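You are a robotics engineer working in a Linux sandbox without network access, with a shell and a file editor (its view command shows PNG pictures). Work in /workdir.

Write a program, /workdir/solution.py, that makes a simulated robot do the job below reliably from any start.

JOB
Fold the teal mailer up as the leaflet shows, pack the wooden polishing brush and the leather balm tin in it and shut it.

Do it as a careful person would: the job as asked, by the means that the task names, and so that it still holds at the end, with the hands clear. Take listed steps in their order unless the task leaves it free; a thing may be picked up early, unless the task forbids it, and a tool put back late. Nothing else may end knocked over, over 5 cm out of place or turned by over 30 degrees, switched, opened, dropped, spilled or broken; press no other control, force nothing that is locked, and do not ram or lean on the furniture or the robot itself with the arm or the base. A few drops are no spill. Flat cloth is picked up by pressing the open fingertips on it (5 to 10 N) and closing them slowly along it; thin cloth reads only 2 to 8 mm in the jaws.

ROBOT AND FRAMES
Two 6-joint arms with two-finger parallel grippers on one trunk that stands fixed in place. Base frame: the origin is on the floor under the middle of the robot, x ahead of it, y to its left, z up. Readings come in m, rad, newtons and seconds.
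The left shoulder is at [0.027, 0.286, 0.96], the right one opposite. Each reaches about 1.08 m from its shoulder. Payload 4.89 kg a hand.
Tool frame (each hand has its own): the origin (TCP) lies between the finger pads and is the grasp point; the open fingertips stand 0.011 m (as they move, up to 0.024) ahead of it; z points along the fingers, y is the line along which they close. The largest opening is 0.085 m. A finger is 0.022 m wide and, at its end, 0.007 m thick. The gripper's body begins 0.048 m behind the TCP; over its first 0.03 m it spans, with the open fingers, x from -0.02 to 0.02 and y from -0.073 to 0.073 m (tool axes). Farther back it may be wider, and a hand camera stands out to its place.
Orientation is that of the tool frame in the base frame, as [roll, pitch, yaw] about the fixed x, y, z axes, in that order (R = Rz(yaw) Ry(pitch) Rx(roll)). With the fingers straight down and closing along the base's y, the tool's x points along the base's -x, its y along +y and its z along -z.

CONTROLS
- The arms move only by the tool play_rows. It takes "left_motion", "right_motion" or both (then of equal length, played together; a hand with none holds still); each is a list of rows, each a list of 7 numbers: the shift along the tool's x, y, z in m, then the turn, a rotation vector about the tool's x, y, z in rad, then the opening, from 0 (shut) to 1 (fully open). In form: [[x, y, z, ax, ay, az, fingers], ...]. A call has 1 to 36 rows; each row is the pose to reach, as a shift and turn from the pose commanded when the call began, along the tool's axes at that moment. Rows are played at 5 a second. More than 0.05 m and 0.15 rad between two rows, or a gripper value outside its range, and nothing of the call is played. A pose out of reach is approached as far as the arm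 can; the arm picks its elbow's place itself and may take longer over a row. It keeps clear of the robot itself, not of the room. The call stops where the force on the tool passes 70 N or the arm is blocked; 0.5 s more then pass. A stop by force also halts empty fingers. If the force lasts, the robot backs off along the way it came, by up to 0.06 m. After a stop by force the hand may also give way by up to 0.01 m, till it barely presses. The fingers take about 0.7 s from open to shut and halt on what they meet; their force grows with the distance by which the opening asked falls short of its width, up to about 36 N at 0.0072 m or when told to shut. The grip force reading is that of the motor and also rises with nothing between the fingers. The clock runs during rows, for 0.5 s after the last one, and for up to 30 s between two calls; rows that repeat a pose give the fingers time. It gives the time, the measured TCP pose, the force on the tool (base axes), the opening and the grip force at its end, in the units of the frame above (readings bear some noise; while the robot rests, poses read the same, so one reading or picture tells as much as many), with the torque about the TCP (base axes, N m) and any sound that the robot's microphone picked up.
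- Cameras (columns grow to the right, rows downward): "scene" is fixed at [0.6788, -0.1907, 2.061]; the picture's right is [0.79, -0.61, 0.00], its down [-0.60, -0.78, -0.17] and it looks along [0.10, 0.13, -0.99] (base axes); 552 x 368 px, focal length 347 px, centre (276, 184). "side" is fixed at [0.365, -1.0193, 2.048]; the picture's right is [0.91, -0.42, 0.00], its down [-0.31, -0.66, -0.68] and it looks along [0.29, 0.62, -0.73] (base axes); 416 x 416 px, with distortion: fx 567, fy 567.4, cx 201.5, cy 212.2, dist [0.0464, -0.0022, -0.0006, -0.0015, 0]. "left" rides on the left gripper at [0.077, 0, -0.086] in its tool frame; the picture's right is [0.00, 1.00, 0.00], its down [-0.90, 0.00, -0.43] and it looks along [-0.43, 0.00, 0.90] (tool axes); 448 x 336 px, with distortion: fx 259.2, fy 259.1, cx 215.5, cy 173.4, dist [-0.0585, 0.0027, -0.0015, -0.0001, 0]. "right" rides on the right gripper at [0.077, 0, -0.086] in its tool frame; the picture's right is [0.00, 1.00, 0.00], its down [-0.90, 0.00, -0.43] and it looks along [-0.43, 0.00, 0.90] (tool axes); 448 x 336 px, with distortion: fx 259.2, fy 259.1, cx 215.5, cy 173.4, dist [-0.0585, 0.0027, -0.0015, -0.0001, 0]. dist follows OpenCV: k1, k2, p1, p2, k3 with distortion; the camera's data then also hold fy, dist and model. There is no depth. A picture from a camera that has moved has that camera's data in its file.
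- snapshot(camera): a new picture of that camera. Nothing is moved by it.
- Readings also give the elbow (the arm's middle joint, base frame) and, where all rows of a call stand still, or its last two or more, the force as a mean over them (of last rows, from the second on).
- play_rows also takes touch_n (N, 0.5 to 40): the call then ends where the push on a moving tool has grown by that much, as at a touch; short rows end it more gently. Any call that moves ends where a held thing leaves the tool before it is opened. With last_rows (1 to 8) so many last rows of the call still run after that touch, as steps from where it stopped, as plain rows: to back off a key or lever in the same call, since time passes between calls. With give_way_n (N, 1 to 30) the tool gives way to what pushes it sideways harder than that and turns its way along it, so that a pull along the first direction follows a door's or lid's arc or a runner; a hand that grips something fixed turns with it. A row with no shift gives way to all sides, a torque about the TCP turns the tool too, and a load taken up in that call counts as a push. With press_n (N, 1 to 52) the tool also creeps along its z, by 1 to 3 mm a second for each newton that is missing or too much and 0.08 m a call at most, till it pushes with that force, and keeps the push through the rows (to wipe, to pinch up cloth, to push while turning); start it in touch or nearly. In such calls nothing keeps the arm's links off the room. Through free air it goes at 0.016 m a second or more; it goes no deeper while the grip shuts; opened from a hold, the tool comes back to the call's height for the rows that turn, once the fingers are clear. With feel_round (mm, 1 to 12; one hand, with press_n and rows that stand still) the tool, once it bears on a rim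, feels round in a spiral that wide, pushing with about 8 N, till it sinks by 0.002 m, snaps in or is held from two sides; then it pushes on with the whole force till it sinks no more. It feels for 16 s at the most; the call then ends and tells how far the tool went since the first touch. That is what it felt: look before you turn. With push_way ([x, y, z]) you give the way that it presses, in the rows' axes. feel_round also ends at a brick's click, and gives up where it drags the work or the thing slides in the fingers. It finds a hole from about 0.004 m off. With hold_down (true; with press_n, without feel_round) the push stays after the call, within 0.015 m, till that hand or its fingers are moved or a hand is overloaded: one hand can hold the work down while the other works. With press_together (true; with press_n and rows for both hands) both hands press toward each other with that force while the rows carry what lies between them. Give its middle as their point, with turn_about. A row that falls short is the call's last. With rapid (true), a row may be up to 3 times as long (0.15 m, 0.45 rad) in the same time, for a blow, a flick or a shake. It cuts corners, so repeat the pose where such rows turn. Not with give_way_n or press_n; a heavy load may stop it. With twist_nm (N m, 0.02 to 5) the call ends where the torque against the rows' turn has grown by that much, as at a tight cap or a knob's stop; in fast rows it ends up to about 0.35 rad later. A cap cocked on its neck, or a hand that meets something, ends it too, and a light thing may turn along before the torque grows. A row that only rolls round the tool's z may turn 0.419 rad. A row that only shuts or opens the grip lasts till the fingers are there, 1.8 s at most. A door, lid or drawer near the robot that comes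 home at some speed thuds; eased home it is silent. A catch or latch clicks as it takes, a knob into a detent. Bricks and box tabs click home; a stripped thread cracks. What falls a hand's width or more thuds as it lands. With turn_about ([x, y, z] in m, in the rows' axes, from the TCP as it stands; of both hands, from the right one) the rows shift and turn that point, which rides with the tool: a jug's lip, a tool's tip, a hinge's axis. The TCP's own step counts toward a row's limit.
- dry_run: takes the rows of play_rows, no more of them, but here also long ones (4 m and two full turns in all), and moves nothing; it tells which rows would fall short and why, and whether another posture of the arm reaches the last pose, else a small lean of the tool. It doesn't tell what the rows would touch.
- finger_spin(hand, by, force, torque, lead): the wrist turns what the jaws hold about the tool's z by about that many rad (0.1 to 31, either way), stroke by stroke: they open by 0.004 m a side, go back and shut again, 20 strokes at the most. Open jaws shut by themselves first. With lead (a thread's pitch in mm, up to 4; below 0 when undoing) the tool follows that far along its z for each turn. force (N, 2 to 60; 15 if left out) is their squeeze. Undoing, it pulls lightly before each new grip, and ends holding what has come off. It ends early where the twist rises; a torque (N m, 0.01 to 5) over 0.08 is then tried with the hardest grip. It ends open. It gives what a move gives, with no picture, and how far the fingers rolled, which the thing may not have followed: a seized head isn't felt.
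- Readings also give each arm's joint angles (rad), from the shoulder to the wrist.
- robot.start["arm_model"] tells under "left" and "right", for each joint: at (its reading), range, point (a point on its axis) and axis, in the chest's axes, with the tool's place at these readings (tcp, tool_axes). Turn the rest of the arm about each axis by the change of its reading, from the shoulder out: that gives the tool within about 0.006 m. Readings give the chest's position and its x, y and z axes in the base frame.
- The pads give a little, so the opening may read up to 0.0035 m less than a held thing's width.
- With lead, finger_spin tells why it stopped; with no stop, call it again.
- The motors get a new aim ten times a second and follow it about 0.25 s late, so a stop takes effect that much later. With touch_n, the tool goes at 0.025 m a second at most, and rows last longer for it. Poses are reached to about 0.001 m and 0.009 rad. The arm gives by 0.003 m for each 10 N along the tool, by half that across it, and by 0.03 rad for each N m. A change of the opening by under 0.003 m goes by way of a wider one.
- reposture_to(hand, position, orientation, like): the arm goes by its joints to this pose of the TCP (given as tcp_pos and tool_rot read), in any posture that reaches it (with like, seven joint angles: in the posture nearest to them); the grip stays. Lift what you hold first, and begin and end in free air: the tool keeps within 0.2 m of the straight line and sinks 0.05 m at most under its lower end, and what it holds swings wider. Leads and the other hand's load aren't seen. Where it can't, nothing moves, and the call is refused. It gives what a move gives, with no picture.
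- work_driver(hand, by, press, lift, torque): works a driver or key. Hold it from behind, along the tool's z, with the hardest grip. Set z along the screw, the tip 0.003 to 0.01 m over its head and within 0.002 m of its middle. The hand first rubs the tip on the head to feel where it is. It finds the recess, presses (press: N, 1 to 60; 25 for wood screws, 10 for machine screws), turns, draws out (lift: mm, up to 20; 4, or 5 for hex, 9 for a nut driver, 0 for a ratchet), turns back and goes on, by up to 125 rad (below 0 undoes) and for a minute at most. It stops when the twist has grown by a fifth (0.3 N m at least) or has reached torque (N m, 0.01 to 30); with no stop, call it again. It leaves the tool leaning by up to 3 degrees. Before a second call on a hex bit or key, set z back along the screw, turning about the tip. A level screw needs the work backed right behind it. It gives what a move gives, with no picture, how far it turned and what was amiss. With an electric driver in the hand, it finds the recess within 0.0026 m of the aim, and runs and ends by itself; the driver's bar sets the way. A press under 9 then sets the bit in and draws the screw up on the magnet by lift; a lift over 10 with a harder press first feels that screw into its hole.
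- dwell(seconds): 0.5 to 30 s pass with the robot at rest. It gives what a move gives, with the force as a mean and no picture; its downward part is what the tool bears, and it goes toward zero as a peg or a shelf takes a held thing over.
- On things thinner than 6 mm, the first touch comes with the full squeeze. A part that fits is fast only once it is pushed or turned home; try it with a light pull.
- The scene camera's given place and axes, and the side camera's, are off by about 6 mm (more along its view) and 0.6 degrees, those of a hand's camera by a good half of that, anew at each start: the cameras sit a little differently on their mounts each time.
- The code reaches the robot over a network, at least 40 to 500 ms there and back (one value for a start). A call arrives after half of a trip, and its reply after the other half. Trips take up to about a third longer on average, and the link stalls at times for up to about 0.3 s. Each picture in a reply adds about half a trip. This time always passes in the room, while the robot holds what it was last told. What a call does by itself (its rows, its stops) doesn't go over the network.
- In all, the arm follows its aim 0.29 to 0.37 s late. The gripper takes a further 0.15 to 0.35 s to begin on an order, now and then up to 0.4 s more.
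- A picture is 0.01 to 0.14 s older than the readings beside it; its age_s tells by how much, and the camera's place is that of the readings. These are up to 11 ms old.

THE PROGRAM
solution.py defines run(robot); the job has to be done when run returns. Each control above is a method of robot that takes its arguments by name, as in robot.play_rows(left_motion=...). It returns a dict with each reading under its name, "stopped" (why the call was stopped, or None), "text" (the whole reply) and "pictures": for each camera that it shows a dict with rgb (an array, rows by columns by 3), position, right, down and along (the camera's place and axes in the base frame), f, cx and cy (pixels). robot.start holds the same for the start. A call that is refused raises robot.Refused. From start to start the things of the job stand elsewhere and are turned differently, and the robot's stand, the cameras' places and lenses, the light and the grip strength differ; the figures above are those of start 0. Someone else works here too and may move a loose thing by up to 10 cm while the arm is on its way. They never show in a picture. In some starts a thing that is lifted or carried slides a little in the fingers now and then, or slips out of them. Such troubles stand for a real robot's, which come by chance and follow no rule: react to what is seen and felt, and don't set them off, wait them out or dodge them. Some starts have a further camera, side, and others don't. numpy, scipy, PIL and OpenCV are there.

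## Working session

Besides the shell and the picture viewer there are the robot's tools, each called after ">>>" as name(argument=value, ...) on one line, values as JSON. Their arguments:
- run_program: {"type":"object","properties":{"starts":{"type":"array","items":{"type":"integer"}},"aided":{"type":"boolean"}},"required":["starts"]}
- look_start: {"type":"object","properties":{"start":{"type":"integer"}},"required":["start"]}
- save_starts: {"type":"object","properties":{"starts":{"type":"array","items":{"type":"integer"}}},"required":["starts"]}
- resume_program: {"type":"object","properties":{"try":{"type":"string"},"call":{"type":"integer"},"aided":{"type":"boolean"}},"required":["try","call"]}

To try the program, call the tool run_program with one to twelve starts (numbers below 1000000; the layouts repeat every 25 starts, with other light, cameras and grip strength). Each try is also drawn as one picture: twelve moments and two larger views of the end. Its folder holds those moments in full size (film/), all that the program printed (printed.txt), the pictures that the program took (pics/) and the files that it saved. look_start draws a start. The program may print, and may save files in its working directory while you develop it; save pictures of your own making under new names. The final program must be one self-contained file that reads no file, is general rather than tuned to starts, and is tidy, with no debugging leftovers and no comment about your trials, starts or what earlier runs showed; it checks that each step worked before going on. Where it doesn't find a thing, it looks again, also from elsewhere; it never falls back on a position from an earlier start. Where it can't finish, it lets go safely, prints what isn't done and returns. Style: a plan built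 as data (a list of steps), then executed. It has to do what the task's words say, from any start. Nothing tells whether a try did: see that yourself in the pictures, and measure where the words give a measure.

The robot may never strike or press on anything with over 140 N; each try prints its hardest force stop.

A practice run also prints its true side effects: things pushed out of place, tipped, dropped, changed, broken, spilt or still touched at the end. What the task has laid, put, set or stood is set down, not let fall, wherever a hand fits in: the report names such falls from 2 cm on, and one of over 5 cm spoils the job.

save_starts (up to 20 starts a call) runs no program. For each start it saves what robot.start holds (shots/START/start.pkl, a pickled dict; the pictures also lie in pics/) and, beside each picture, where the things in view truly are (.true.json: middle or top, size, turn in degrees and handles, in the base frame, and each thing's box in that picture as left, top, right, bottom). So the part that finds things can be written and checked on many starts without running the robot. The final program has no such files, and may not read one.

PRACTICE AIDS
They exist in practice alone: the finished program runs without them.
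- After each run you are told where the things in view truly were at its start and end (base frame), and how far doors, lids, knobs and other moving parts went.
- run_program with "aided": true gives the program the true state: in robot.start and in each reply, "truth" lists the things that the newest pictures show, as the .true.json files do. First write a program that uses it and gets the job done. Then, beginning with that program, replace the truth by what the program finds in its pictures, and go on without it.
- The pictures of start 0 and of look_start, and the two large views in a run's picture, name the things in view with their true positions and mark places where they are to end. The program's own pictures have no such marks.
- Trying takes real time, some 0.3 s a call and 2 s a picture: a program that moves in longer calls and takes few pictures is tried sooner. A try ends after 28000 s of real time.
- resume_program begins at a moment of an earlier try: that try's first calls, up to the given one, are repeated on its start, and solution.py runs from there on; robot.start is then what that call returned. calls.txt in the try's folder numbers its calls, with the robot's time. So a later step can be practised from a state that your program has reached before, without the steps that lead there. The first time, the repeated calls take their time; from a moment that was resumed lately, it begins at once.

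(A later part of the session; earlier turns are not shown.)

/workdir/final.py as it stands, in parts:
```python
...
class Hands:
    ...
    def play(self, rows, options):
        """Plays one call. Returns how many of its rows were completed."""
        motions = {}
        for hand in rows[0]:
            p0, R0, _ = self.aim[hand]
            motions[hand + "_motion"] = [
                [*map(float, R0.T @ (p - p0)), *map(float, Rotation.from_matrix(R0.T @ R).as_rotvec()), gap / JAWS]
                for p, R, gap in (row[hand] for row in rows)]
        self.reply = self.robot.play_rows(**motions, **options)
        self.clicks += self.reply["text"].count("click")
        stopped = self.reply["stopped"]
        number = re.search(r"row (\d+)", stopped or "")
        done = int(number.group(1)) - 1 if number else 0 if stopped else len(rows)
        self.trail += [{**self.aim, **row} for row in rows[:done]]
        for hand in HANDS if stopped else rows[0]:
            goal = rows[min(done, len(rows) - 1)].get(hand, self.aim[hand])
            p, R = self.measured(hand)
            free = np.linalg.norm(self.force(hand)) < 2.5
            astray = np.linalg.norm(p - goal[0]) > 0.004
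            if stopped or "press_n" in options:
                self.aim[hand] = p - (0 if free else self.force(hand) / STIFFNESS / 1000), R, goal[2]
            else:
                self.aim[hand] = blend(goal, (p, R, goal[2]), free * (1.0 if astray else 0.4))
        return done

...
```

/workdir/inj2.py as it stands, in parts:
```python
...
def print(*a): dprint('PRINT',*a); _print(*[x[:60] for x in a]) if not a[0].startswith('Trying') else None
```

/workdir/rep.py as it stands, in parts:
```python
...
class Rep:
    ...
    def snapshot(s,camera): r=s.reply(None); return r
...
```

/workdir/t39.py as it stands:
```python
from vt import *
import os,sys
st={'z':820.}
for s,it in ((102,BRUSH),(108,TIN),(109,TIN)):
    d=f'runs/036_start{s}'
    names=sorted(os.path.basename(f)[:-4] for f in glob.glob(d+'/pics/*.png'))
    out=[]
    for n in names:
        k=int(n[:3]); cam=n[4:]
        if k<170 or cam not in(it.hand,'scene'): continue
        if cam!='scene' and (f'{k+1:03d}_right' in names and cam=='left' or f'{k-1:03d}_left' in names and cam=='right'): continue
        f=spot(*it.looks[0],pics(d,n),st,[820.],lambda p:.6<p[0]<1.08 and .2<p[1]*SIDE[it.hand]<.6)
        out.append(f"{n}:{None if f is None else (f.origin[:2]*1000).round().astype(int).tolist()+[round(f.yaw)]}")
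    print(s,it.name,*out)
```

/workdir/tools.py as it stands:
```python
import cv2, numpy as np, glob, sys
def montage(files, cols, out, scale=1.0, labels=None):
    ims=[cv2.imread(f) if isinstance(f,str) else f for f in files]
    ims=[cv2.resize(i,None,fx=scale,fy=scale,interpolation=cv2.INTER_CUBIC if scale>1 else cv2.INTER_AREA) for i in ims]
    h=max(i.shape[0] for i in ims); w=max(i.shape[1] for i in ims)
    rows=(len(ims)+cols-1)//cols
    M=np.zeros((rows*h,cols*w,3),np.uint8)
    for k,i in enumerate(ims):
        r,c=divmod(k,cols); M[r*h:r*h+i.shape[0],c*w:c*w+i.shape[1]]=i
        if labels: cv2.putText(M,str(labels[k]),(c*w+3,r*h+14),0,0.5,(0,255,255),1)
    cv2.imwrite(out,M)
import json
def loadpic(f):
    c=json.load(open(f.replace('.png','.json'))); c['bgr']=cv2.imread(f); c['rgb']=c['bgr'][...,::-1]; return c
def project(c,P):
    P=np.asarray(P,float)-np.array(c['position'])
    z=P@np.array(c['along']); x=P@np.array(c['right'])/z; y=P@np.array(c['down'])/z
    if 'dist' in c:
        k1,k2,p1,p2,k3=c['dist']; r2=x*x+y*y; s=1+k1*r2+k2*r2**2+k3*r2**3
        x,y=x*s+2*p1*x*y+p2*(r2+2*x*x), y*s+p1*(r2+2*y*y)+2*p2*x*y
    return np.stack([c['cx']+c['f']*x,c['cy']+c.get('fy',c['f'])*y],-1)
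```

```bash
cd /workdir && sed -n 1,24p runs/043_start136/log.txt | cut -c1-190; echo; sed -n 1,14p runs/043_start139/log.txt | cut -c1-190; ls runs/042_start136/pics | grep png | tr '\n' ' '; cat runs/042_start136/pics/033_left.json | head -c 600; ls t4*.py t39.py; sed -n 1,30p vt.py
```

```text
survey {'x': 742.3, 'y': -29.3, 'z': 819.8, 'yaw': -15.5} [0.95, 0.96, 0.94, 0.97, 0.96, 0.94, 0.95]
edge [0.59232333 0.         0.81988322] -0.25
== look1 t=27 744,-29,-15.6 a=0.95   TRUE [2, 1, 1],1 
   glance 0.74 [np.float64(-0.5), np.float64(1.3), np.float64(-0.2)]
caged t=37 L [1, -1, 2] R [-3, 0, 5] l[0, -1, 2] r[0, 0, 2] w 0 0  TRUE [0, 1, 1],1 
slid t=40 L [5, 0, 7] R [-1, -2, 0] l[0, 1, 2] w 0 0  TRUE [5, 0, 2],1 
== look2 t=44 662,-36,1.1 a=0.94   TRUE [4, 0, 2],1 
tipped t=53 L [0, -1, 3] R [0, 1, 2] l[-1, 3, -2] w 0 60  TRUE [-1, 1, 13],-0 F=-5
in t=55 L [1, 2, 4] R [-1, 1, 2] l[-3, 4, -2] w 0 60  TRUE [-1, 1, 13],-0 F=-5
held t=61 L [2, 1, 3] R [0, -1, 30] l[-3, 4, -3] r[0, 2, 13] w 0 62  TRUE [0, 1, 1],-0 B=7 L=3 lw=10
58 t=64 L [2, 6, -4] R [3, -2, 31] l[-2, 4, -6] r[1, 1, 12] w 0 61  TRUE [2, -2, 1],-2 B=57 L=3 lw=16
138 t=67 L [5, 0, 4] R [3, -7, 32] r[1, -1, 12] w 0 62  TRUE [3, -9, 1],-6 B=139 L=11 lbe=-8 lw=7
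set t=75 L [3, 1, 3] R [2, -7, 32] r[1, -1, 12] w 0 62  TRUE [3, -9, 1],-6 B=140 L=10 lbe=-10 lw=7
rel t=79 L [0, 0, 0] R [2, -6, 32] r[1, -1, 12] w 0 62  TRUE [3, -9, 1],-6 B=80 lw=7
   STOP stopped in row 2 (right hand): the held thing left the tool; the commanded pose is now the measured one [-1. -0. -0.] [1. 0. 1.]
== look3 t=86 666,-44,-5.1 a=0.92 B=80  TRUE [3, -8, 1],-6 lw=7
held t=94 L [-1, 0, 29] R [0, 0, 0] l[2, 1, 13] w 0 0  TRUE [0, 0, 1],0 B=80 lw=7
136 t=98 L [1, 1, 28] R [-12, 2, 8] l[3, 1, 13] r[1, 4, 5] w 0 0  TRUE [0, 0, 1],0 F=138 B=80 lfe=-6 lw=7 rfe=-6
set t=106 L [2, -1, 28] R [-11, 2, 8] l[3, 1, 13] r[1, 3, 4] w 0 0  TRUE [1, 0, 1],0 F=139 B=80 lfe=-9 lw=7 rfe=-9
rel t=109 L [0, 0, 29] R [0, 0, 0] l[3, 1, 13] w 0 0  TRUE [1, 0, 1],0 F=82 B=80 lw=7
== look4 t=114 665,-44,-4.8 a=0.94 F=81 B=80  TRUE [-1, 1, 1],0 F=82 lw=7
ear t=126 L [-4, 0, 31] R [0, 0, 0] l[1, -2, 15] r[1, -2, 1] w 0 0  TRUE [1, 1, 1],-0 F=78 B=79 rfe=153
rel t=128 L [-4, 0, 30] R [1, 0, 0] l[1, -2, 15] w 0 0  TRUE [1, 1, 1],-0 F=76 B=79 rfe=80
ear t=133 L [-4, 0, 32] R [0, 0, 0] l[1, -2, 15] w 0 0  TRUE [1, 1, 1],-0 F=76 B=75 rfe=80 rbe=150

survey {'x': 735.7, 'y': -11.8, 'z': 819.5, 'yaw': 28.6} [0.93, 0.94, 0.96, 0.92, 0.93, 0.93, 0.94]
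edge [0.59262116 0.         0.81998322] 0.25
== look1 t=24 736,-12,28.5 a=0.94   TRUE [-1, 0, 1],-1 
   glance 0.79 [np.float64(-0.5), np.float64(-1.4), np.float64(0.1)]
caged t=31 L [-3, -1, 5] R [2, 1, 4] l[-1, 0, 2] r[1, 1, 2] w 0 0  TRUE [-1, 0, 1],-1 
slid t=35 L [0, 1, 0] R [2, 0, 4] r[0, 0, 2] w 0 0  TRUE [0, 3, 2],-0 
== look2 t=39 659,-32,0.6 a=0.94   TRUE [-1, 3, 2],-0 
tipped t=46 L [0, -1, 0] R [0, 0, 2] w 0 60  TRUE [-2, 0, 12],-1 F=-5
in t=48 L [0, 0, 0] R [0, 1, 2] w 0 60  TRUE [-2, 0, 12],-1 F=-5
held t=53 L [0, 0, -1] R [1, -1, 32] r[0, -1, 14] w 0 63  TRUE [0, -1, 1],0 B=8 L=4 lw=10
58 t=54 L [0, 9, -5] R [3, -2, 34] l[0, 4, -1] r[0, -1, 15] w 0 61  TRUE [1, -3, 2],-2 B=56 L=3 lw=17
138 t=58 L [4, -1, 1] R [3, -6, 32] r[0, -3, 14] w 0 62  TRUE [3, -10, 1],-7 B=139 L=12 lbe=-7 lw=8
set t=65 L [2, 1, 2] R [3, -5, 32] r[0, -3, 14] w 0 62  TRUE [3, -10, 1],-7 B=139 L=11 lbe=-9 lw=8
rel t=69 L [0, 0, -1] R [1, -5, 32] r[0, -3, 14] w 0 62  TRUE [3, -10, 1],-7 B=79 lw=8
000_left.png 000_right.png 000_scene.png 000_side.png 001_scene.png 003_left.png 004_right.png 007_left.png 008_right.png 011_left.png 012_right.png 013_scene.png 021_left.png 022_right.png 024_left.png 025_right.png 033_left.png 034_right.png 055_left.png 056_right.png 075_left.png 076_right.png 094_left.png 095_right.png 113_left.png 114_right.png 130_left.png 131_right.png {"position": [0.4649, 0.1579, 1.1496], "right": [0.6421, 0.7666, 0.0015], "down": [0.4326, -0.364, 0.8249], "along": [0.6329, -0.529, -0.5654], "f": 259.2, "cx": 215.5, "cy": 173.4, "fy": 259.1, "dist": [-0.0585, 0.0027, -0.0015, -0.0001, 0], "model": "radial", "age_s": 0.101}t39.py
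t4.py
t40.py
t41.py
import pickle,glob,numpy as np,cv2,time,json
from rr import load
from tools import montage
g=load(); globals().update({k:v for k,v in g.items() if not k.startswith('__')})
TN={n:'teal mailer '+n.replace('wing','lid wing') for n in MAILER.names}
def look(d,k,cams=('left','right')):
    L=pickle.load(open(f'{d}/look{k:02d}.pkl','rb'))
    return L,[View(c,p,(0 if L['tag']=='glance' else 85) if c in HANDS else None) for c,p in L['pictures'].items() if c in cams]
def tstate(T):
    m=T['teal mailer']; s=dict(x=m['centre'][0]*1000,y=m['centre'][1]*1000,z=820.,yaw=m['yaw']+90.)
    s.update({n:T[t]['now'] for n,t in TN.items() if t in T and n!='base'}); return s
def show(L,v,state,S=1.5):
    im=cv2.resize(L['pictures'][v.name]['rgb'][...,::-1].copy(),None,fx=S,fy=S,interpolation=cv2.INTER_CUBIC)
    fr=cv2.resize(v.free.astype(np.uint8),im.shape[1::-1],interpolation=0)==0; im[fr,2]=np.clip(im[fr,2].astype(int)+50,0,255)
    c,p,o=MAILER.contour(state,v); e=v.teal_edge(p,o,2)
    for q,x in zip(p,e): cv2.circle(im,tuple(np.round(((q+.5)*S-.5)*16).astype(int)),20,(0,0,255) if np.isnan(x) else (0,255,255),-1,cv2.LINE_AA,4)
    return im
from tools import loadpic
def pics(d,*names,gap=85):
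    out=[]
    for n in names:
        c=loadpic(f'{d}/pics/{n}.png'); cam=n.split('_')[1]; out.append(View(cam,c,gap if cam in HANDS else None))
    return out
```

```bash
cd /workdir && cat > probe.py <<'E'
import numpy as np
def run(robot):
    s=robot.start
    print('\n'.join(l[:150] for l in s['text'].split('\n') if l.startswith(('left_tcp','left_tool','left_cont','left_joint','right_tcp','right_cont','left_w','right_w')) or not l.startswith(('left','right','chest','t:'))))
    for c in ('scene','side','left','right'):
        try: robot.snapshot(camera=c)
        except robot.Refused: pass
E
cp probe.py solution.py; python3 - <<'E'
import cv2,numpy as np
d='/workdir/runs/042_start136/film/'
ims=[cv2.imread(d+n) for n in ('04_57s.png','05_82s.png','06_102s.png','08_155s.png')]
print(ims[0].shape)
cv2.imwrite('/workdir/v/a.png',np.vstack([np.hstack(ims[:2]),np.hstack(ims[2:])]))
E
```

```text
(400, 640, 3)
```

>>> resume_program(try="042_start136", call=35, aided=true)

```text
start 136: the program ran to its end; ended at 65 s after 4 calls; force stops 0; side effects: care box is still touched; care box left dust is still touched; picture: runs/044_start136/film.png
truly, at the start (base frame, m): teal mailer middle [0.743, -0.029, 0.821], turned -105.0 degrees; wooden polishing brush middle [0.761, -0.392, 0.834], turned -81.0 degrees; teal mailer inside top [0.746, -0.03, 0.823], turned -105.0 degrees; leather balm tin middle [0.762, 0.261, 0.832], turned -78.0 degrees; teal mailer left front ear middle [0.686, 0.121, 0.821], turned to -0.0 degrees (shut 90.0, open 0.0); teal mailer left inner wall middle [0.797, 0.168, 0.821], turned to 0.0 degrees (shut 90.0, open 0.0); teal mailer left wall top middle [0.788, 0.135, 0.821], turned to 0.0 degrees (shut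 90.0, open 0.0); teal mailer left outer wall middle [0.778, 0.102, 0.821], turned to 0.0 degrees (shut 90.0, open 0.0); teal mailer right front ear middle [0.618, -0.127, 0.821], turned to -0.0 degrees (shut 90.0, open 0.0); teal mailer front wall middle [0.651, -0.003, 0.821], turned to 0.0 degrees (shut 90.0, open 0.0); teal mailer right inner wall middle [0.688, -0.225, 0.821], turned to 0.0 degrees (shut 90.0, open 0.0); teal mailer right wall top middle [0.697, -0.192, 0.821], turned to 0.0 degrees (shut 90.0, open 0.0); teal mailer right outer wall middle [0.707, -0.159, 0.821], turned to 0.0 degrees (shut 90.0, open 0.0); teal mailer left back ear middle [0.868, 0.07, 0.821], turned to 0.0 degrees (shut 90.0, open 0.0); brush drawer middle [0.76, 0.345, 0.686], slid to 0.0 (shut 0.0, open 0.36); teal mailer right back ear middle [0.799, -0.178, 0.821], turned to 0.0 degrees (shut 90.0, open 0.0)
truly, at the end (base frame, m): teal mailer middle [0.663, -0.037, 0.821], turned -90.0 degrees; wooden polishing brush middle [0.761, -0.392, 0.834], turned -81.0 degrees; teal mailer inside top [0.667, -0.037, 0.823], turned -90.0 degrees; leather balm tin middle [0.762, 0.261, 0.832], turned -78.0 degrees; teal mailer left lid wing middle [0.791, 0.078, 0.931], turned to 17.1 degrees (shut 90.0, open 0.0); teal mailer front wall middle [0.568, -0.037, 0.821], turned to -0.0 degrees (shut 90.0, open 0.0); teal mailer left back ear middle [0.744, 0.092, 0.846], turned to 0.3 degrees (shut 90.0, open 0.0); teal mailer lid middle [0.796, -0.037, 0.926], turned to 3.0 degrees (shut 90.0, open 0.0); teal mailer back wall middle [0.745, -0.037, 0.848], turned to 55.2 degrees (shut 90.0, open 0.0); teal mailer left front ear middle [0.569, 0.092, 0.821], turned to 0.0 degrees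 (shut 90.0, open 0.0); teal mailer right front ear middle [0.569, -0.165, 0.822], turned to 1.0 degrees (shut 90.0, open 0.0); teal mailer left outer wall middle [0.663, 0.098, 0.822], turned to 0.2 degrees (shut 90.0, open 0.0); teal mailer right outer wall middle [0.663, -0.172, 0.822], turned to 0.1 degrees (shut 90.0, open 0.0); teal mailer tuck flap middle [0.843, -0.037, 1.003], turned to -0.0 degrees (shut 90.0, open 0.0); teal mailer left wall top middle [0.663, 0.133, 0.822], turned to 0.1 degrees (shut 90.0, open 0.0); teal mailer right wall top middle [0.663, -0.207, 0.822], turned to -0.0 degrees (shut 90.0, open 0.0)
truly, parts that move: teal mailer left front ear turns from 90 (shut) to 0 (open) degrees: -0 at the start, -0 to -0 on the way, 0 at the end; teal mailer left inner wall turns from 90 (shut) to 0 (open) degrees: 0 at the start, 0 to 0 on the way, 0 at the end; teal mailer left wall top turns from 90 (shut) to 0 (open) degrees: 0 at the start, 0 to 0.1 on the way, 0.1 at the end; teal mailer left outer wall turns from 90 (shut) to 0 (open) degrees: 0 at the start, 0 to 0.2 on the way, 0.2 at the end; teal mailer right front ear turns from 90 (shut) to 0 (open) degrees: -0 at the start, -0 to 1 on the way, 1 at the end; teal mailer front wall turns from 90 (shut) to 0 (open) degrees: 0 at the start, -5.2 to 0 on the way, -0 at the end; teal mailer right inner wall turns from 90 (shut) to 0 (open) degrees: 0 at the start, 0 to 0 on the way, -0 at the end; teal mailer right wall top turns from 90 (shut) to 0 (open) degrees: 0 at the start, 0 to 0 on the way, -0 at the end
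left_tcp_pos: [0.8, 0.0873, 0.9158]
left_tool_rot: [-3.133, -1.119, -1.862]
left_contact_force: [1.9, 6.9, -3.3]
left_wrist_torque: [-0.14, -0.19, 0.09]
left_width: 0.0001
left_joint angles: [-0.012, 0.949, 0.0, 0.974, 1.388, 0.534, 0.962]
right_tcp_pos: [0.6163, -0.0361, 0.8408]
right_contact_force: [2.2, -3.4, 34.7]
right_wrist_torque: [-0.27, -0.42, -0.22]
right_width: 0.061
```

>>> resume_program(try="042_start136", call=36, aided=true)

```text
start 136: the program ran to its end; ended at 68 s after 4 calls; force stops 0; side effects: care box is still touched; care box lid is still touched; care box flap is still touched; picture: runs/045_start136/film.png
truly, at the start (base frame, m): teal mailer middle [0.743, -0.029, 0.821], turned -105.0 degrees; wooden polishing brush middle [0.761, -0.392, 0.834], turned -81.0 degrees; teal mailer inside top [0.746, -0.03, 0.823], turned -105.0 degrees; leather balm tin middle [0.762, 0.261, 0.832], turned -78.0 degrees; teal mailer left front ear middle [0.686, 0.121, 0.821], turned to -0.0 degrees (shut 90.0, open 0.0); teal mailer left inner wall middle [0.797, 0.168, 0.821], turned to 0.0 degrees (shut 90.0, open 0.0); teal mailer left wall top middle [0.788, 0.135, 0.821], turned to 0.0 degrees (shut 90.0, open 0.0); teal mailer left outer wall middle [0.778, 0.102, 0.821], turned to 0.0 degrees (shut 90.0, open 0.0); teal mailer right front ear middle [0.618, -0.127, 0.821], turned to -0.0 degrees (shut 90.0, open 0.0); teal mailer front wall middle [0.651, -0.003, 0.821], turned to 0.0 degrees (shut 90.0, open 0.0); teal mailer right inner wall middle [0.688, -0.225, 0.821], turned to 0.0 degrees (shut 90.0, open 0.0); teal mailer right wall top middle [0.697, -0.192, 0.821], turned to 0.0 degrees (shut 90.0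, open 0.0); teal mailer right outer wall middle [0.707, -0.159, 0.821], turned to 0.0 degrees (shut 90.0, open 0.0); teal mailer left back ear middle [0.868, 0.07, 0.821], turned to 0.0 degrees (shut 90.0, open 0.0); brush drawer middle [0.76, 0.345, 0.686], slid to 0.0 (shut 0.0, open 0.36); teal mailer right back ear middle [0.799, -0.178, 0.821], turned to 0.0 degrees (shut 90.0, open 0.0)
truly, at the end (base frame, m): teal mailer middle [0.665, -0.043, 0.821], turned -94.0 degrees; wooden polishing brush middle [0.761, -0.392, 0.834], turned -81.0 degrees; teal mailer inside top [0.669, -0.043, 0.823], turned -94.0 degrees; leather balm tin middle [0.762, 0.261, 0.832], turned -78.0 degrees; teal mailer left lid wing middle [0.634, 0.075, 0.892], turned to 9.1 degrees (shut 90.0, open 0.0); teal mailer front wall middle [0.57, -0.036, 0.822], turned to 1.2 degrees (shut 90.0, open 0.0); teal mailer lid middle [0.628, -0.04, 0.894], turned to 10.2 degrees (shut 90.0, open 0.0); teal mailer back wall middle [0.705, -0.046, 0.842], turned to 139.3 degrees (shut 90.0, open 0.0); teal mailer left back ear middle [0.719, 0.081, 0.845], turned to -9.2 degrees (shut 90.0, open 0.0); teal mailer left outer wall middle [0.676, 0.092, 0.822], turned to 0.1 degrees (shut 90.0, open 0.0); teal mailer tuck flap middle [0.55, -0.034, 0.94], turned to 0.0 degrees (shut 90.0, open 0.0); teal mailer left wall top middle [0.678, 0.126, 0.822], turned to -0.0 degrees (shut 90.0, open 0.0); teal mailer right lid wing middle [0.618, -0.155, 0.895], turned to 0.0 degrees (shut 90.0, open 0.0); teal mailer right front ear middle [0.562, -0.164, 0.823], turned to 1.0 degrees (shut 90.0, open 0.0); teal mailer right outer wall middle [0.655, -0.178, 0.822], turned to 0.2 degrees (shut 90.0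, open 0.0); teal mailer left inner wall middle [0.681, 0.161, 0.822], turned to -0.1 degrees (shut 90.0, open 0.0)
truly, parts that move: teal mailer left front ear turns from 90 (shut) to 0 (open) degrees: -0 at the start, -0 to 0.2 on the way, 0.2 at the end; teal mailer left inner wall turns from 90 (shut) to 0 (open) degrees: 0 at the start, -0.1 to 0 on the way, -0.1 at the end; teal mailer left wall top turns from 90 (shut) to 0 (open) degrees: 0 at the start, 0 to 0.1 on the way, -0 at the end; teal mailer left outer wall turns from 90 (shut) to 0 (open) degrees: 0 at the start, 0 to 0.2 on the way, 0.1 at the end; teal mailer right front ear turns from 90 (shut) to 0 (open) degrees: -0 at the start, -0 to 1 on the way, 1 at the end; teal mailer front wall turns from 90 (shut) to 0 (open) degrees: 0 at the start, 0 to 1.2 on the way, 1.2 at the end; teal mailer right inner wall turns from 90 (shut) to 0 (open) degrees: 0 at the start, 0 to 0 on the way, 0 at the end; teal mailer right wall top turns from 90 (shut) to 0 (open) degrees: 0 at the start, 0 to 0 on the way, -0 at the end
left_tcp_pos: [0.6541, 0.0442, 0.912]
left_tool_rot: [-3.138, -0.436, -2.341]
left_contact_force: [3.9, -0.6, 2.8]
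left_wrist_torque: [0.01, -0.09, -0.03]
left_width: 0.0001
left_joint angles: [0.241, 0.649, 0.0, 1.302, 1.723, 1.196, 1.0]
right_tcp_pos: [0.6167, -0.0382, 0.8407]
right_contact_force: [4.2, -8.9, 36.0]
right_wrist_torque: [-0.31, -0.51, -0.47]
right_width: 0.0614
```

```bash
cd /workdir && python3 - <<'E'
import cv2,numpy as np,glob
rows=[]
for d in ('runs/044_start136','runs/045_start136'):
    fs=sorted(glob.glob(d+'/pics/*.png')); print(fs)
    ims=[cv2.imread(f) for f in fs if '000_' not in f and ('scene' in f or 'left' in f or 'side' in f)]
    rows.append(np.hstack([cv2.resize(i,(int(i.shape[1]*400/i.shape[0]),400)) for i in ims]))
cv2.imwrite('v/a.png',np.vstack(rows))
E
```

```text
['runs/044_start136/pics/048_scene.png', 'runs/044_start136/pics/049_side.png', 'runs/044_start136/pics/050_left.png', 'runs/044_start136/pics/051_right.png']
['runs/045_start136/pics/049_scene.png', 'runs/045_start136/pics/050_side.png', 'runs/045_start136/pics/051_left.png', 'runs/045_start136/pics/052_right.png']
```

>>> resume_program(try="042_start136", call=38, aided=true)

```text
start 136: the program ran to its end; ended at 79 s after 4 calls; force stops 0; side effects: care box is still touched; picture: runs/046_start136/film.png
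truly, at the start (base frame, m): teal mailer middle [0.743, -0.029, 0.821], turned -105.0 degrees; wooden polishing brush middle [0.761, -0.392, 0.834], turned -81.0 degrees; teal mailer inside top [0.746, -0.03, 0.823], turned -105.0 degrees; leather balm tin middle [0.762, 0.261, 0.832], turned -78.0 degrees; teal mailer left front ear middle [0.686, 0.121, 0.821], turned to -0.0 degrees (shut 90.0, open 0.0); teal mailer left inner wall middle [0.797, 0.168, 0.821], turned to 0.0 degrees (shut 90.0, open 0.0); teal mailer left wall top middle [0.788, 0.135, 0.821], turned to 0.0 degrees (shut 90.0, open 0.0); teal mailer left outer wall middle [0.778, 0.102, 0.821], turned to 0.0 degrees (shut 90.0, open 0.0); teal mailer right front ear middle [0.618, -0.127, 0.821], turned to -0.0 degrees (shut 90.0, open 0.0); teal mailer front wall middle [0.651, -0.003, 0.821], turned to 0.0 degrees (shut 90.0, open 0.0); teal mailer right inner wall middle [0.688, -0.225, 0.821], turned to 0.0 degrees (shut 90.0, open 0.0); teal mailer right wall top middle [0.697, -0.192, 0.821], turned to 0.0 degrees (shut 90.0, open 0.0); teal mailer right outer wall middle [0.707, -0.159, 0.821], turned to 0.0 degrees (shut 90.0, open 0.0); teal mailer left back ear middle [0.868, 0.07, 0.821], turned to 0.0 degrees (shut 90.0, open 0.0); brush drawer middle [0.76, 0.345, 0.686], slid to 0.0 (shut 0.0, open 0.36); teal mailer right back ear middle [0.799, -0.178, 0.821], turned to 0.0 degrees (shut 90.0, open 0.0)
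truly, at the end (base frame, m): teal mailer middle [0.665, -0.043, 0.821], turned -94.0 degrees; wooden polishing brush middle [0.761, -0.392, 0.834], turned -81.0 degrees; teal mailer inside top [0.669, -0.043, 0.823], turned -94.0 degrees; leather balm tin middle [0.762, 0.261, 0.832], turned -78.0 degrees; teal mailer front wall middle [0.57, -0.035, 0.822], turned to 1.2 degrees (shut 90.0, open 0.0); teal mailer back wall middle [0.735, -0.048, 0.853], turned to 79.5 degrees (shut 90.0, open 0.0); teal mailer left lid wing middle [0.755, 0.066, 0.947], turned to 9.1 degrees (shut 90.0, open 0.0); teal mailer left front ear middle [0.581, 0.093, 0.822], turned to 0.2 degrees (shut 90.0, open 0.0); teal mailer right front ear middle [0.562, -0.164, 0.823], turned to 0.9 degrees (shut 90.0, open 0.0); teal mailer left outer wall middle [0.675, 0.092, 0.822], turned to 0.1 degrees (shut 90.0, open 0.0); teal mailer right outer wall middle [0.655, -0.177, 0.822], turned to 0.2 degrees (shut 90.0, open 0.0); teal mailer left back ear middle [0.744, 0.08, 0.851], turned to -0.5 degrees (shut 90.0, open 0.0); teal mailer left inner wall middle [0.68, 0.161, 0.822], turned to -0.1 degrees (shut 90.0, open 0.0); teal mailer left wall top middle [0.678, 0.127, 0.822], turned to -0.0 degrees (shut 90.0, open 0.0); teal mailer lid middle [0.75, -0.049, 0.945], turned to 1.3 degrees (shut 90.0, open 0.0); teal mailer right back ear middle [0.725, -0.176, 0.851], turned to -0.5 degrees (shut 90.0, open 0.0)
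truly, parts that move: teal mailer left front ear turns from 90 (shut) to 0 (open) degrees: -0 at the start, -0 to 0.2 on the way, 0.2 at the end; teal mailer left inner wall turns from 90 (shut) to 0 (open) degrees: 0 at the start, -0.1 to 0 on the way, -0.1 at the end; teal mailer left wall top turns from 90 (shut) to 0 (open) degrees: 0 at the start, 0 to 0.1 on the way, -0 at the end; teal mailer left outer wall turns from 90 (shut) to 0 (open) degrees: 0 at the start, 0 to 0.2 on the way, 0.1 at the end; teal mailer right front ear turns from 90 (shut) to 0 (open) degrees: -0 at the start, -0 to 1 on the way, 0.9 at the end; teal mailer front wall turns from 90 (shut) to 0 (open) degrees: 0 at the start, 0 to 1.2 on the way, 1.2 at the end; teal mailer right inner wall turns from 90 (shut) to 0 (open) degrees: 0 at the start, 0 to 0 on the way, 0 at the end; teal mailer right wall top turns from 90 (shut) to 0 (open) degrees: 0 at the start, 0 to 0 on the way, -0 at the end
left_tcp_pos: [0.7812, 0.1985, 0.9334]
left_tool_rot: [-3.14, -0.876, -1.637]
left_contact_force: [0.0, -0.7, -0.1]
left_wrist_torque: [-0.03, -0.01, 0.0]
left_width: 0.0001
left_joint angles: [-0.134, 0.7, 0.0, 1.33, 1.798, 0.717, 1.264]
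right_tcp_pos: [0.6165, -0.0377, 0.8407]
right_contact_force: [3.8, -9.8, 35.6]
right_wrist_torque: [-0.3, -0.44, -0.36]
right_width: 0.0614
```

```bash
cd /workdir && python3 - <<'E'
import cv2,numpy as np,glob
rows=[]
for d in ('runs/045_start136','runs/046_start136'):
    fs=sorted(glob.glob(d+'/pics/*.png'))
    ims=[cv2.imread(f) for f in fs if '000_' not in f and ('right' in f or 'left' in f or 'side' in f)]
    rows.append(np.hstack([cv2.resize(i,(int(i.shape[1]*380/i.shape[0]),380)) for i in ims]))
cv2.imwrite('v/a.png',np.vstack(rows))
E
```

```text
(no output)
```

View /workdir/v/a.png

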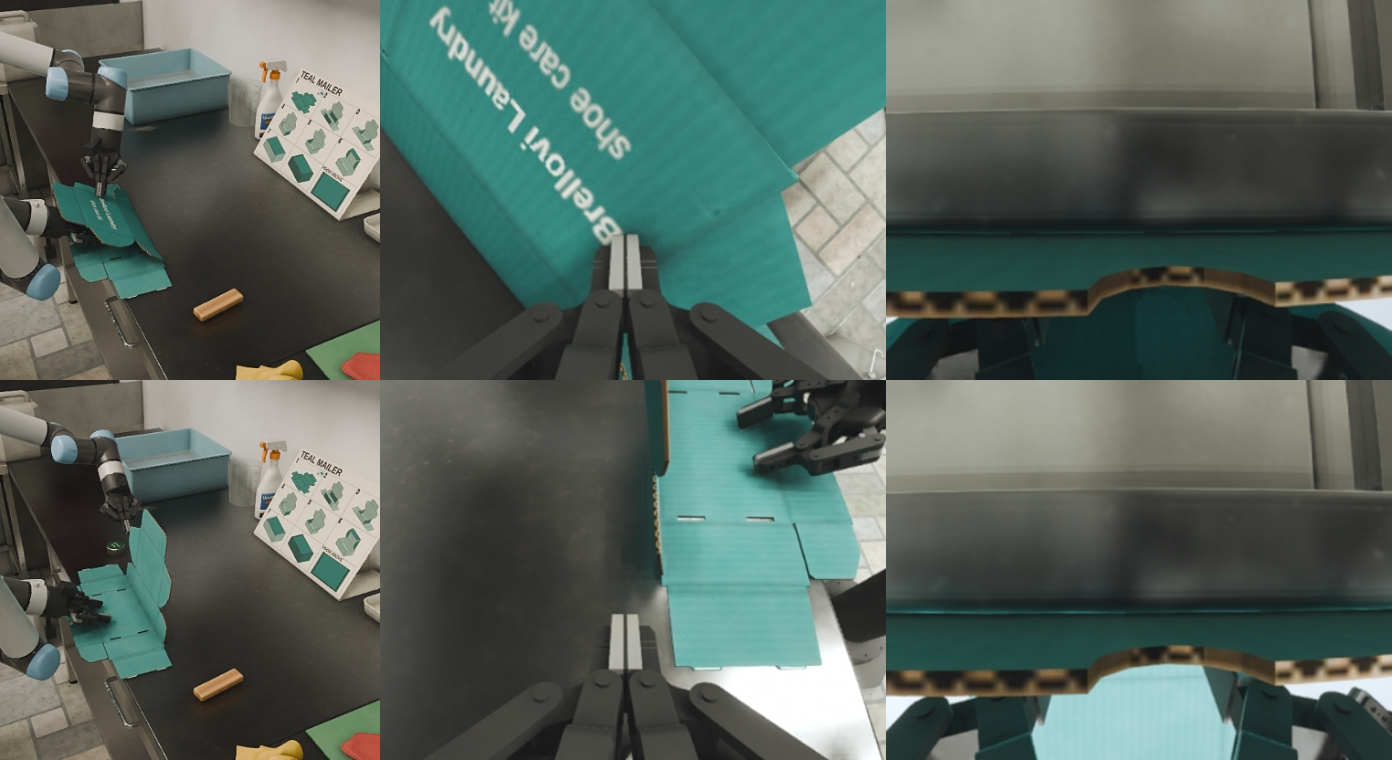

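```bash
cd /workdir && python3 - <<'E'
import cv2,numpy as np
d='/workdir/runs/042_start136/'
ims=[cv2.resize(cv2.imread(d+'film/'+n)[130:400,200:560],None,fx=1.25,fy=1.25,interpolation=cv2.INTER_CUBIC) for n in ('04_57s.png','05_82s.png','08_155s.png')]
a=np.hstack(ims)
b=np.hstack([cv2.imread(d+'pics/'+n+'.png') for n in ('055_left','056_right','130_left')])
w=min(a.shape[1],b.shape[1])
cv2.imwrite('/workdir/v/a.png',np.vstack([a[:,:w],b[:,:w]]))
E
cat runs/046_start136/calls.txt | sed -n 26,42p | tr '\n' ';'; echo;  cat runs/043_start136/calls.txt | sed -n 26,42p | tr '\n' ';'; echo; sed -n 58,103p runs/042_start136/calls.txt | cut -d' ' -f1,2,4 | tr '\n' ';' | sed 's/play_rows/p/g;s/snapshot/s/g'
```

```text
26 44.8 s play_rows;27 45.3 s snapshot;28 46.0 s snapshot;29 51.9 s play_rows;30 53.5 s play_rows;31 55.2 s play_rows;32 57.2 s play_rows;33 59.5 s play_rows;34 61.9 s play_rows;35 61.9 s play_rows;36 64.7 s play_rows;37 72.6 s dwell;38 75.7 s play_rows;39 76.2 s snapshot;40 76.9 s snapshot;41 77.6 s snapshot;42 78.3 s snapshot;
26 44.5 s play_rows;27 44.9 s snapshot;28 45.6 s snapshot;29 51.3 s play_rows;30 53.0 s play_rows;31 54.6 s play_rows;32 56.5 s play_rows;33 58.8 s play_rows;34 61.3 s play_rows;35 63.8 s play_rows;36 66.9 s play_rows;37 74.9 s dwell;38 79.0 s play_rows;39 80.6 s play_rows;40 81.8 s play_rows;41 86.3 s play_rows;42 86.8 s snapshot;
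58 131.4 s;59 138.2 p;60 140.0 p;61 142.5 p;62 144.4 p;63 146.7 p;64 149.0 p;65 151.0 p;66 154.9 p;67 162.9 dwell;68 166.3 p;69 168.1 p;70 169.3 p;71 173.9 p;72 174.3 s;73 175.0 s;74 182.2 p;75 183.8 p;76 185.5 p;77 187.4 p;78 189.7 p;79 191.9 p;80 194.7 p;81 197.7 p;82 205.6 dwell;83 209.7 p;84 211.3 p;85 213.2 p;86 218.5 p;87 219.0 s;88 219.6 s;89 226.2 p;90 228.1 p;91 229.8 p;92 231.7 p;93 233.9 p;94 236.3 p;95 239.1 p;96 242.1 p;97 250.2 dwell;98 253.5 p;99 255.1 p;100 256.4 p;101 260.9 p;102 261.3 s;103 262.0 s;
```

View /workdir/v/a.png

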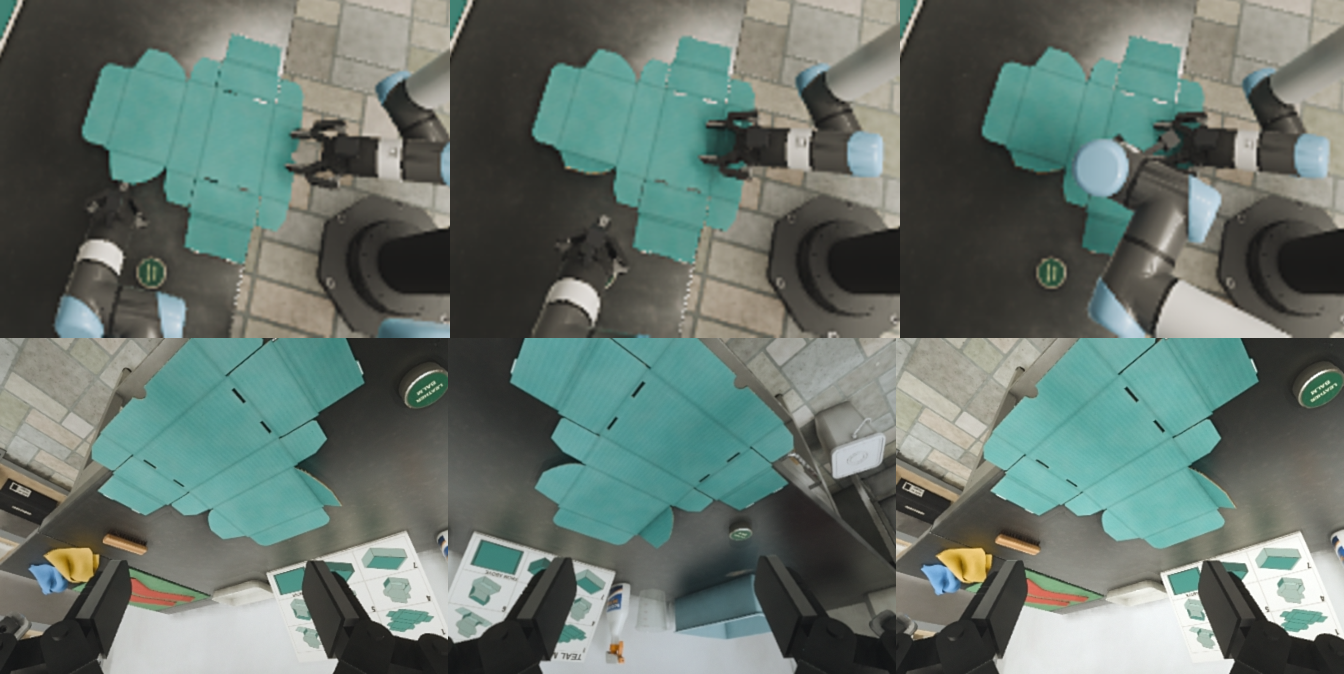

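```bash
cd /workdir && for f in runs/03[5-9]*/log.txt runs/04[13]*/log.txt; do echo -n "$(echo $f | cut -c6-17) "; grep -m1 "^tipped" $f | sed 's/tipped t=[0-9]* //; s/R \[[^]]*\]//; s/ w 0.*//' | tr '\n' ' '; grep -m1 "^58" $f | sed 's/58 t=[0-9]* //; s/R \[[^]]*\]//; s/r\[[^]]*\]//; s/ w 0 6[0-9]//; s/TRUE//'; done 2>/dev/null | cut -c1-130 | head -30
```

```text
035_start0/l L [1, 0, 0]  L [2, 9, -5]  l[-1, 4, 1]    [1, -3, 2],-2 B=57 L=2 lw=17
035_start12/ L [0, -1, 0]  L [2, 8, -5]     [3, -3, 2],-3 B=59 L=2 lw=17
035_start17/ L [0, 0, 0]  L [1, 8, -3]  l[1, 3, 0]    [1, -2, 1],-2 B=57 L=4 lw=17
035_start19/ L [1, 0, -1]  L [0, 7, -6]  l[0, 3, 0]    [1, -3, 2],-2 B=57 L=3 lw=17
035_start21/ L [0, 0, 0]  L [2, 8, -5]     [2, -3, 2],-2 B=59 L=3 lw=17
035_start7/l L [1, 0, 0]  L [2, 7, -5]  l[0, 2, 0]    [1, -3, 2],-2 B=57 L=3 lw=17
035_start8/l L [-1, 0, 0]  L [0, 7, -5]  l[-1, 4, -1]    [1, -3, 2],-2 B=57 L=2 lw=17
035_start9/l L [0, 0, 0]  L [2, 6, -4]  l[-3, 3, -1]    [0, -3, 2],-1 B=58 L=3 lw=17
038_start100 L [0, 0, 0]  L [1, 6, -4]  l[2, 4, 2]    [2, -2, 2],-1 B=57 L=4 lw=17
038_start101 L [0, 0, 0]  L [1, 7, -6]  l[-2, 3, -4]    [0, -2, 2],-2 B=56 L=3 lw=17
038_start103 L [0, 0, 0]  L [0, 7, -4]  l[0, 4, 2]    [1, -3, 2],-2 B=57 L=3 lw=16
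038_start112 L [0, 1, 0]  L [1, 7, -4]  l[-2, 5, -3]    [2, -2, 2],-2 B=57 L=3 lw=17
038_start113 L [0, 0, 1]  L [0, 8, -4]  l[1, 3, 0]    [0, -3, 2],-1 B=55 L=4 lw=17
038_start114 L [0, 0, 0]  L [0, 10, -5]  l[2, 5, 0]    [0, -2, 2],-1 B=54 L=3 lw=17
039_start114 L [0, -1, 0]  l[0, -2, 0] L [0, 8, -7]  l[1, 5, 0]    [0, -2, 2],-1 B=55 L=3 lw=17
039_start115 L [1, 0, 0]  L [2, 5, -3]  l[0, 2, 0]    [2, -3, 2],-2 B=58 L=4 lw=17
039_start116 L [0, -1, 0]  L [2, 8, -4]  l[-2, 3, 1]    [2, -4, 2],-2 B=58 L=3 lw=16
039_start117 L [-1, 0, 0]  L [1, 8, -4]  l[1, 3, -1]    [0, -2, 2],-1 B=56 L=3 lw=17
039_start118 L [-1, 0, 1]  l[1, 1, 2] r[1, 0, -2] L [2, 7, -4]  l[-2, 3, 1]    [0, -2, 2],-1 B=57 L=3 lw=17
039_start119 L [0, -1, 0]  l[2, 0, 1] L [1, 5, -4]  l[1, 4, 1]    [-1, -2, 2],-1 B=55 L=4 lw=16
039_start120 L [0, 0, 0]  L [1, 6, -5]  l[-1, 3, 0]    [0, -4, 2],-1 B=56 L=3 lw=17
039_start121 L [0, 0, 0]  L [2, 4, -3]  l[-1, 2, 1]    [2, -3, 1],-3 B=58 L=3 lw=16
041_start122 L [0, 0, 0]  r[0, -2, -1] L [1, 7, -5]  l[-1, 2, 0]    [1, -3, 2],-2 B=58 L=3 lw=17
041_start126 L [0, 0, 0]  l[-1, 0, -2] r[0, 0, 2] L [2, 6, -5]  l[-2, 5, 0]    [-3, -1, 2],-2 B=56 L=4 lw=17
043_start136 L [0, -1, 3]  l[-1, 3, -2] L [2, 6, -4]  l[-2, 4, -6]    [2, -2, 1],-2 B=57 L=3 lw=16
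043_start139 L [0, -1, 0]  L [0, 9, -5]  l[0, 4, -1]    [1, -3, 2],-2 B=56 L=3 lw=17
```

View /workdir/runs/042_start139/film.png

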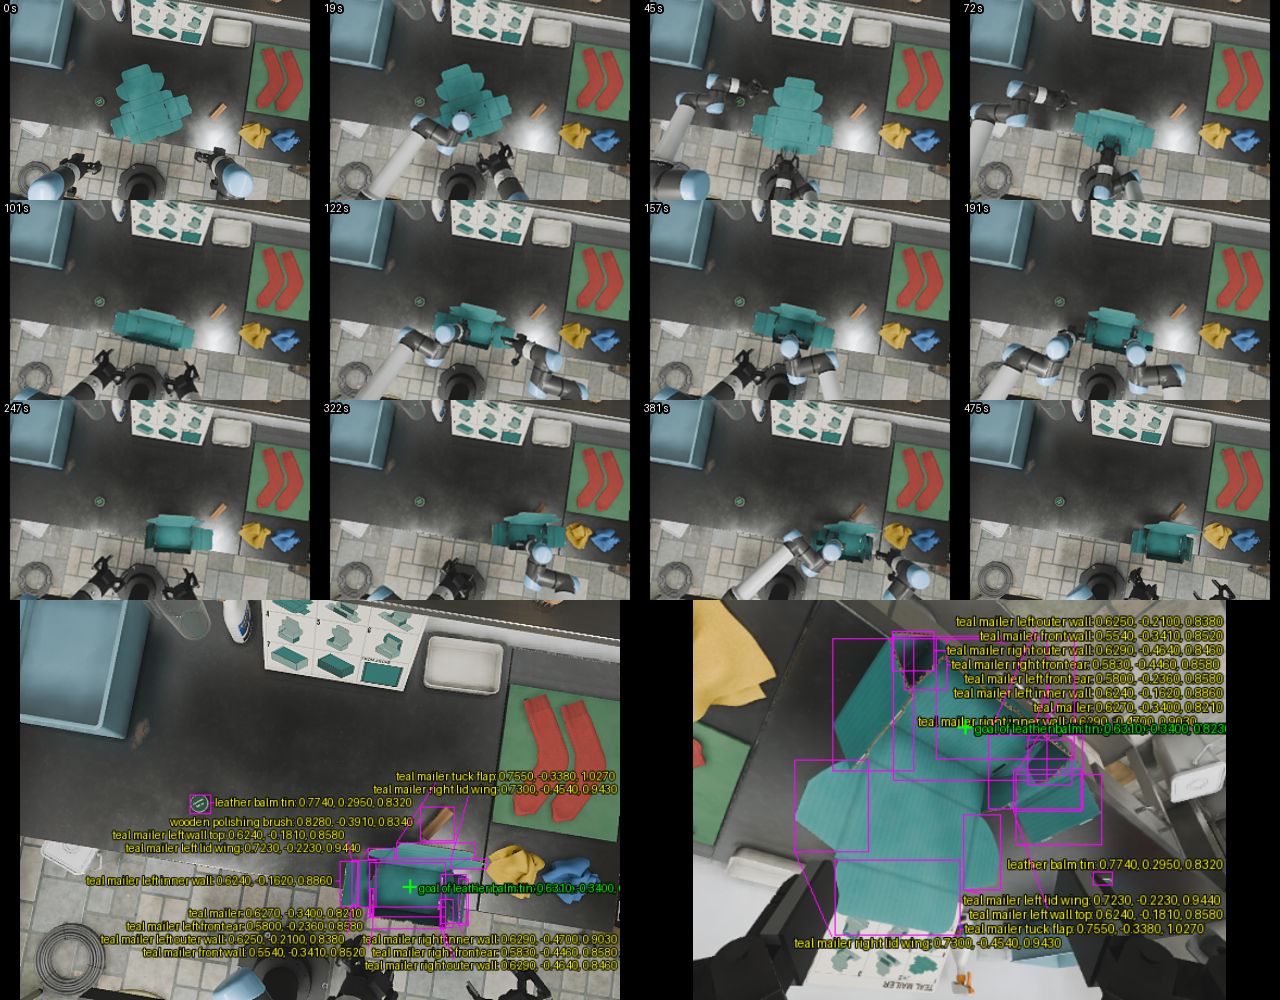

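```bash
cd /workdir && ls runs/042_start139/pics | grep png | tr '\n' ' '; echo; sed -n 84,150p runs/042_start139/calls.txt | cut -d' ' -f1,2,4 | tr '\n' ';' | sed 's/play_rows/p/g;s/snapshot/s/g'; echo; grep -n -A12 "== look6" runs/043_start139/log.txt | cut -c1-220
```

```text
000_left.png 000_right.png 000_scene.png 000_side.png 001_scene.png 003_left.png 004_right.png 007_left.png 008_right.png 010_left.png 011_right.png 012_scene.png 019_left.png 020_right.png 023_left.png 024_right.png 031_left.png 032_right.png 051_left.png 052_right.png 065_left.png 066_right.png 079_left.png 080_right.png 092_left.png 093_right.png 099_left.png 100_right.png 110_left.png 111_right.png 140_left.png 141_right.png 167_left.png 168_right.png 174_left.png 175_right.png 192_left.png 193_right.png 204_left.png 205_right.png 216_left.png 217_right.png 228_left.png 229_right.png 240_left.png 241_right.png 
84 177.2 dwell;85 180.5 p;86 182.2 p;87 185.3 p;88 185.5 s;89 185.9 s;90 190.5 p;91 195.1 p;92 196.5 p;93 199.2 p;94 202.1 p;95 205.9 p;96 208.1 p;97 220.8 p;98 222.2 p;99 223.6 p;100 225.0 p;101 226.5 p;102 227.5 p;103 231.4 p;104 232.6 p;105 234.1 p;106 235.5 p;107 237.0 p;108 238.1 p;109 240.9 p;110 242.5 p;111 244.4 p;112 246.6 p;113 246.7 s;114 247.0 s;115 253.7 p;116 260.1 p;117 262.8 p;118 265.7 p;119 269.3 p;120 271.5 p;121 288.1 p;122 289.4 p;123 290.9 p;124 292.3 p;125 293.8 p;126 294.8 p;127 298.4 p;128 299.7 p;129 301.1 p;130 302.6 p;131 304.0 p;132 305.0 p;133 309.4 p;134 311.0 p;135 312.9 p;136 315.3 p;137 315.5 s;138 315.8 s;139 322.2 p;140 325.3 p;141 326.9 p;142 329.1 p;143 329.3 s;144 329.6 s;145 334.2 p;146 335.6 p;147 337.1 p;148 341.3 p;149 344.8 p;150 352.5 p;
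31:== look6 t=149 662,-40,-5.5 a=0.89 F=73 B=74 lfe=80 lbe=80 rfe=79 rbe=78  TRUE [0, -1, 1],-0 F=74 lfe=80 lbe=78 lw=8 rfe=80 rbe=78
32-== look7 t=162 626,-40,0.4 a=0.87 F=73 B=72 lfe=79 lbe=82 rfe=79 rbe=82  TRUE [0, 0, 1],-0 F=74 lfe=80 lbe=77 lw=8 rfe=80 rbe=78
33-held t=168 L [0, 0, 0] R [-3, 0, 29] r[2, -2, 14] w 0 0  TRUE [-1, 0, 1],-0 F=74 B=72 lfe=80 rfe=80 rbe=78
34-flat t=172 L [-2, 0, 5] R [2, 1, 30] l[-1, 0, 3] r[4, -1, 14] w 55 0  TRUE [4, 0, 1],-2 F=73 B=71 lfe=109 lbe=108 lw=8 low=96 lwt=41 liw=28 rfe=80 rbe=78
35-== look8 t=183 628,-41,-0.6 a=0.83 F=72 B=72 lfe=78 lbe=82 low=51 lwt=21 liw=13 rfe=79 rbe=83  TRUE [1, -2, 1],-1 F=73 lfe=80 lbe=77 lw=8 low=51 lwt=21 liw=14 rfe=80 rbe=78
36-on ears t=195 L [0, 0, 0] R [0, 0, 6] w 52 39  TRUE [-1, -1, 2],-0 lfe=85 lbe=87 lw=8 low=50 lwt=21 liw=14 rfe=78 rbe=77
37-held t=196 L [0, 0, 0] R [0, 0, 8] r[0, 0, 3] w 52 40  TRUE [-1, -1, 2],-0 lfe=86 lbe=87 lw=8 low=50 lwt=21 liw=14 rfe=78 rbe=77
38-flat t=198 L [0, 1, 3] R [0, 0, 8] r[0, -1, 3] w 53 40  TRUE [-1, -1, 1],-0 F=89 lfe=90 lbe=90 lw=6 low=90 lwt=59 liw=28 rfe=78 rbe=76
39-down t=201 L [-1, 0, 2] R [-1, 0, 7] r[0, -1, 2] w 52 40  TRUE [2, 0, 1],-1 B=90 lfe=90 lbe=90 lw=6 low=88 lwt=98 liw=34 rfe=76 rbe=76
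40-pinch t=205 L [0, -1, 1] R [0, 0, 6] r[0, -1, 2] w 21 40  TRUE [2, 4, 4],-0 B=91 lfe=90 lbe=90 lw=6 low=89 lwt=86 liw=80 rfe=70 rbe=70
41-rocked t=208 L [0, 1, -1] R [0, -1, 6] r[0, -1, 2] w 9 41  TRUE [0, -3, 2],1 B=91 lfe=90 lbe=90 lw=6 low=90 lwt=70 liw=110 rfe=78 rbe=77
42-shut t=210 L [0, -3, 11] R [0, 0, 6] l[0, -2, 6] r[0, -1, 2] w 9 40 heard: click, click  TRUE [1, -3, 1],1 B=91 lfe=90 lbe=90 lw=6 low=90 lwt=87 liw=93 rfe=78 rbe=77
43-pressed t=213 L [0, -1, 39] R [0, 0, 5] l[-1, -2, 18] r[-1, -1, 2] w 22 40  TRUE [1, -3, 1],1 B=91 lfe=90 lbe=90 lw=6 low=90 lwt=95 liw=86 rfe=77 rbe=76
```

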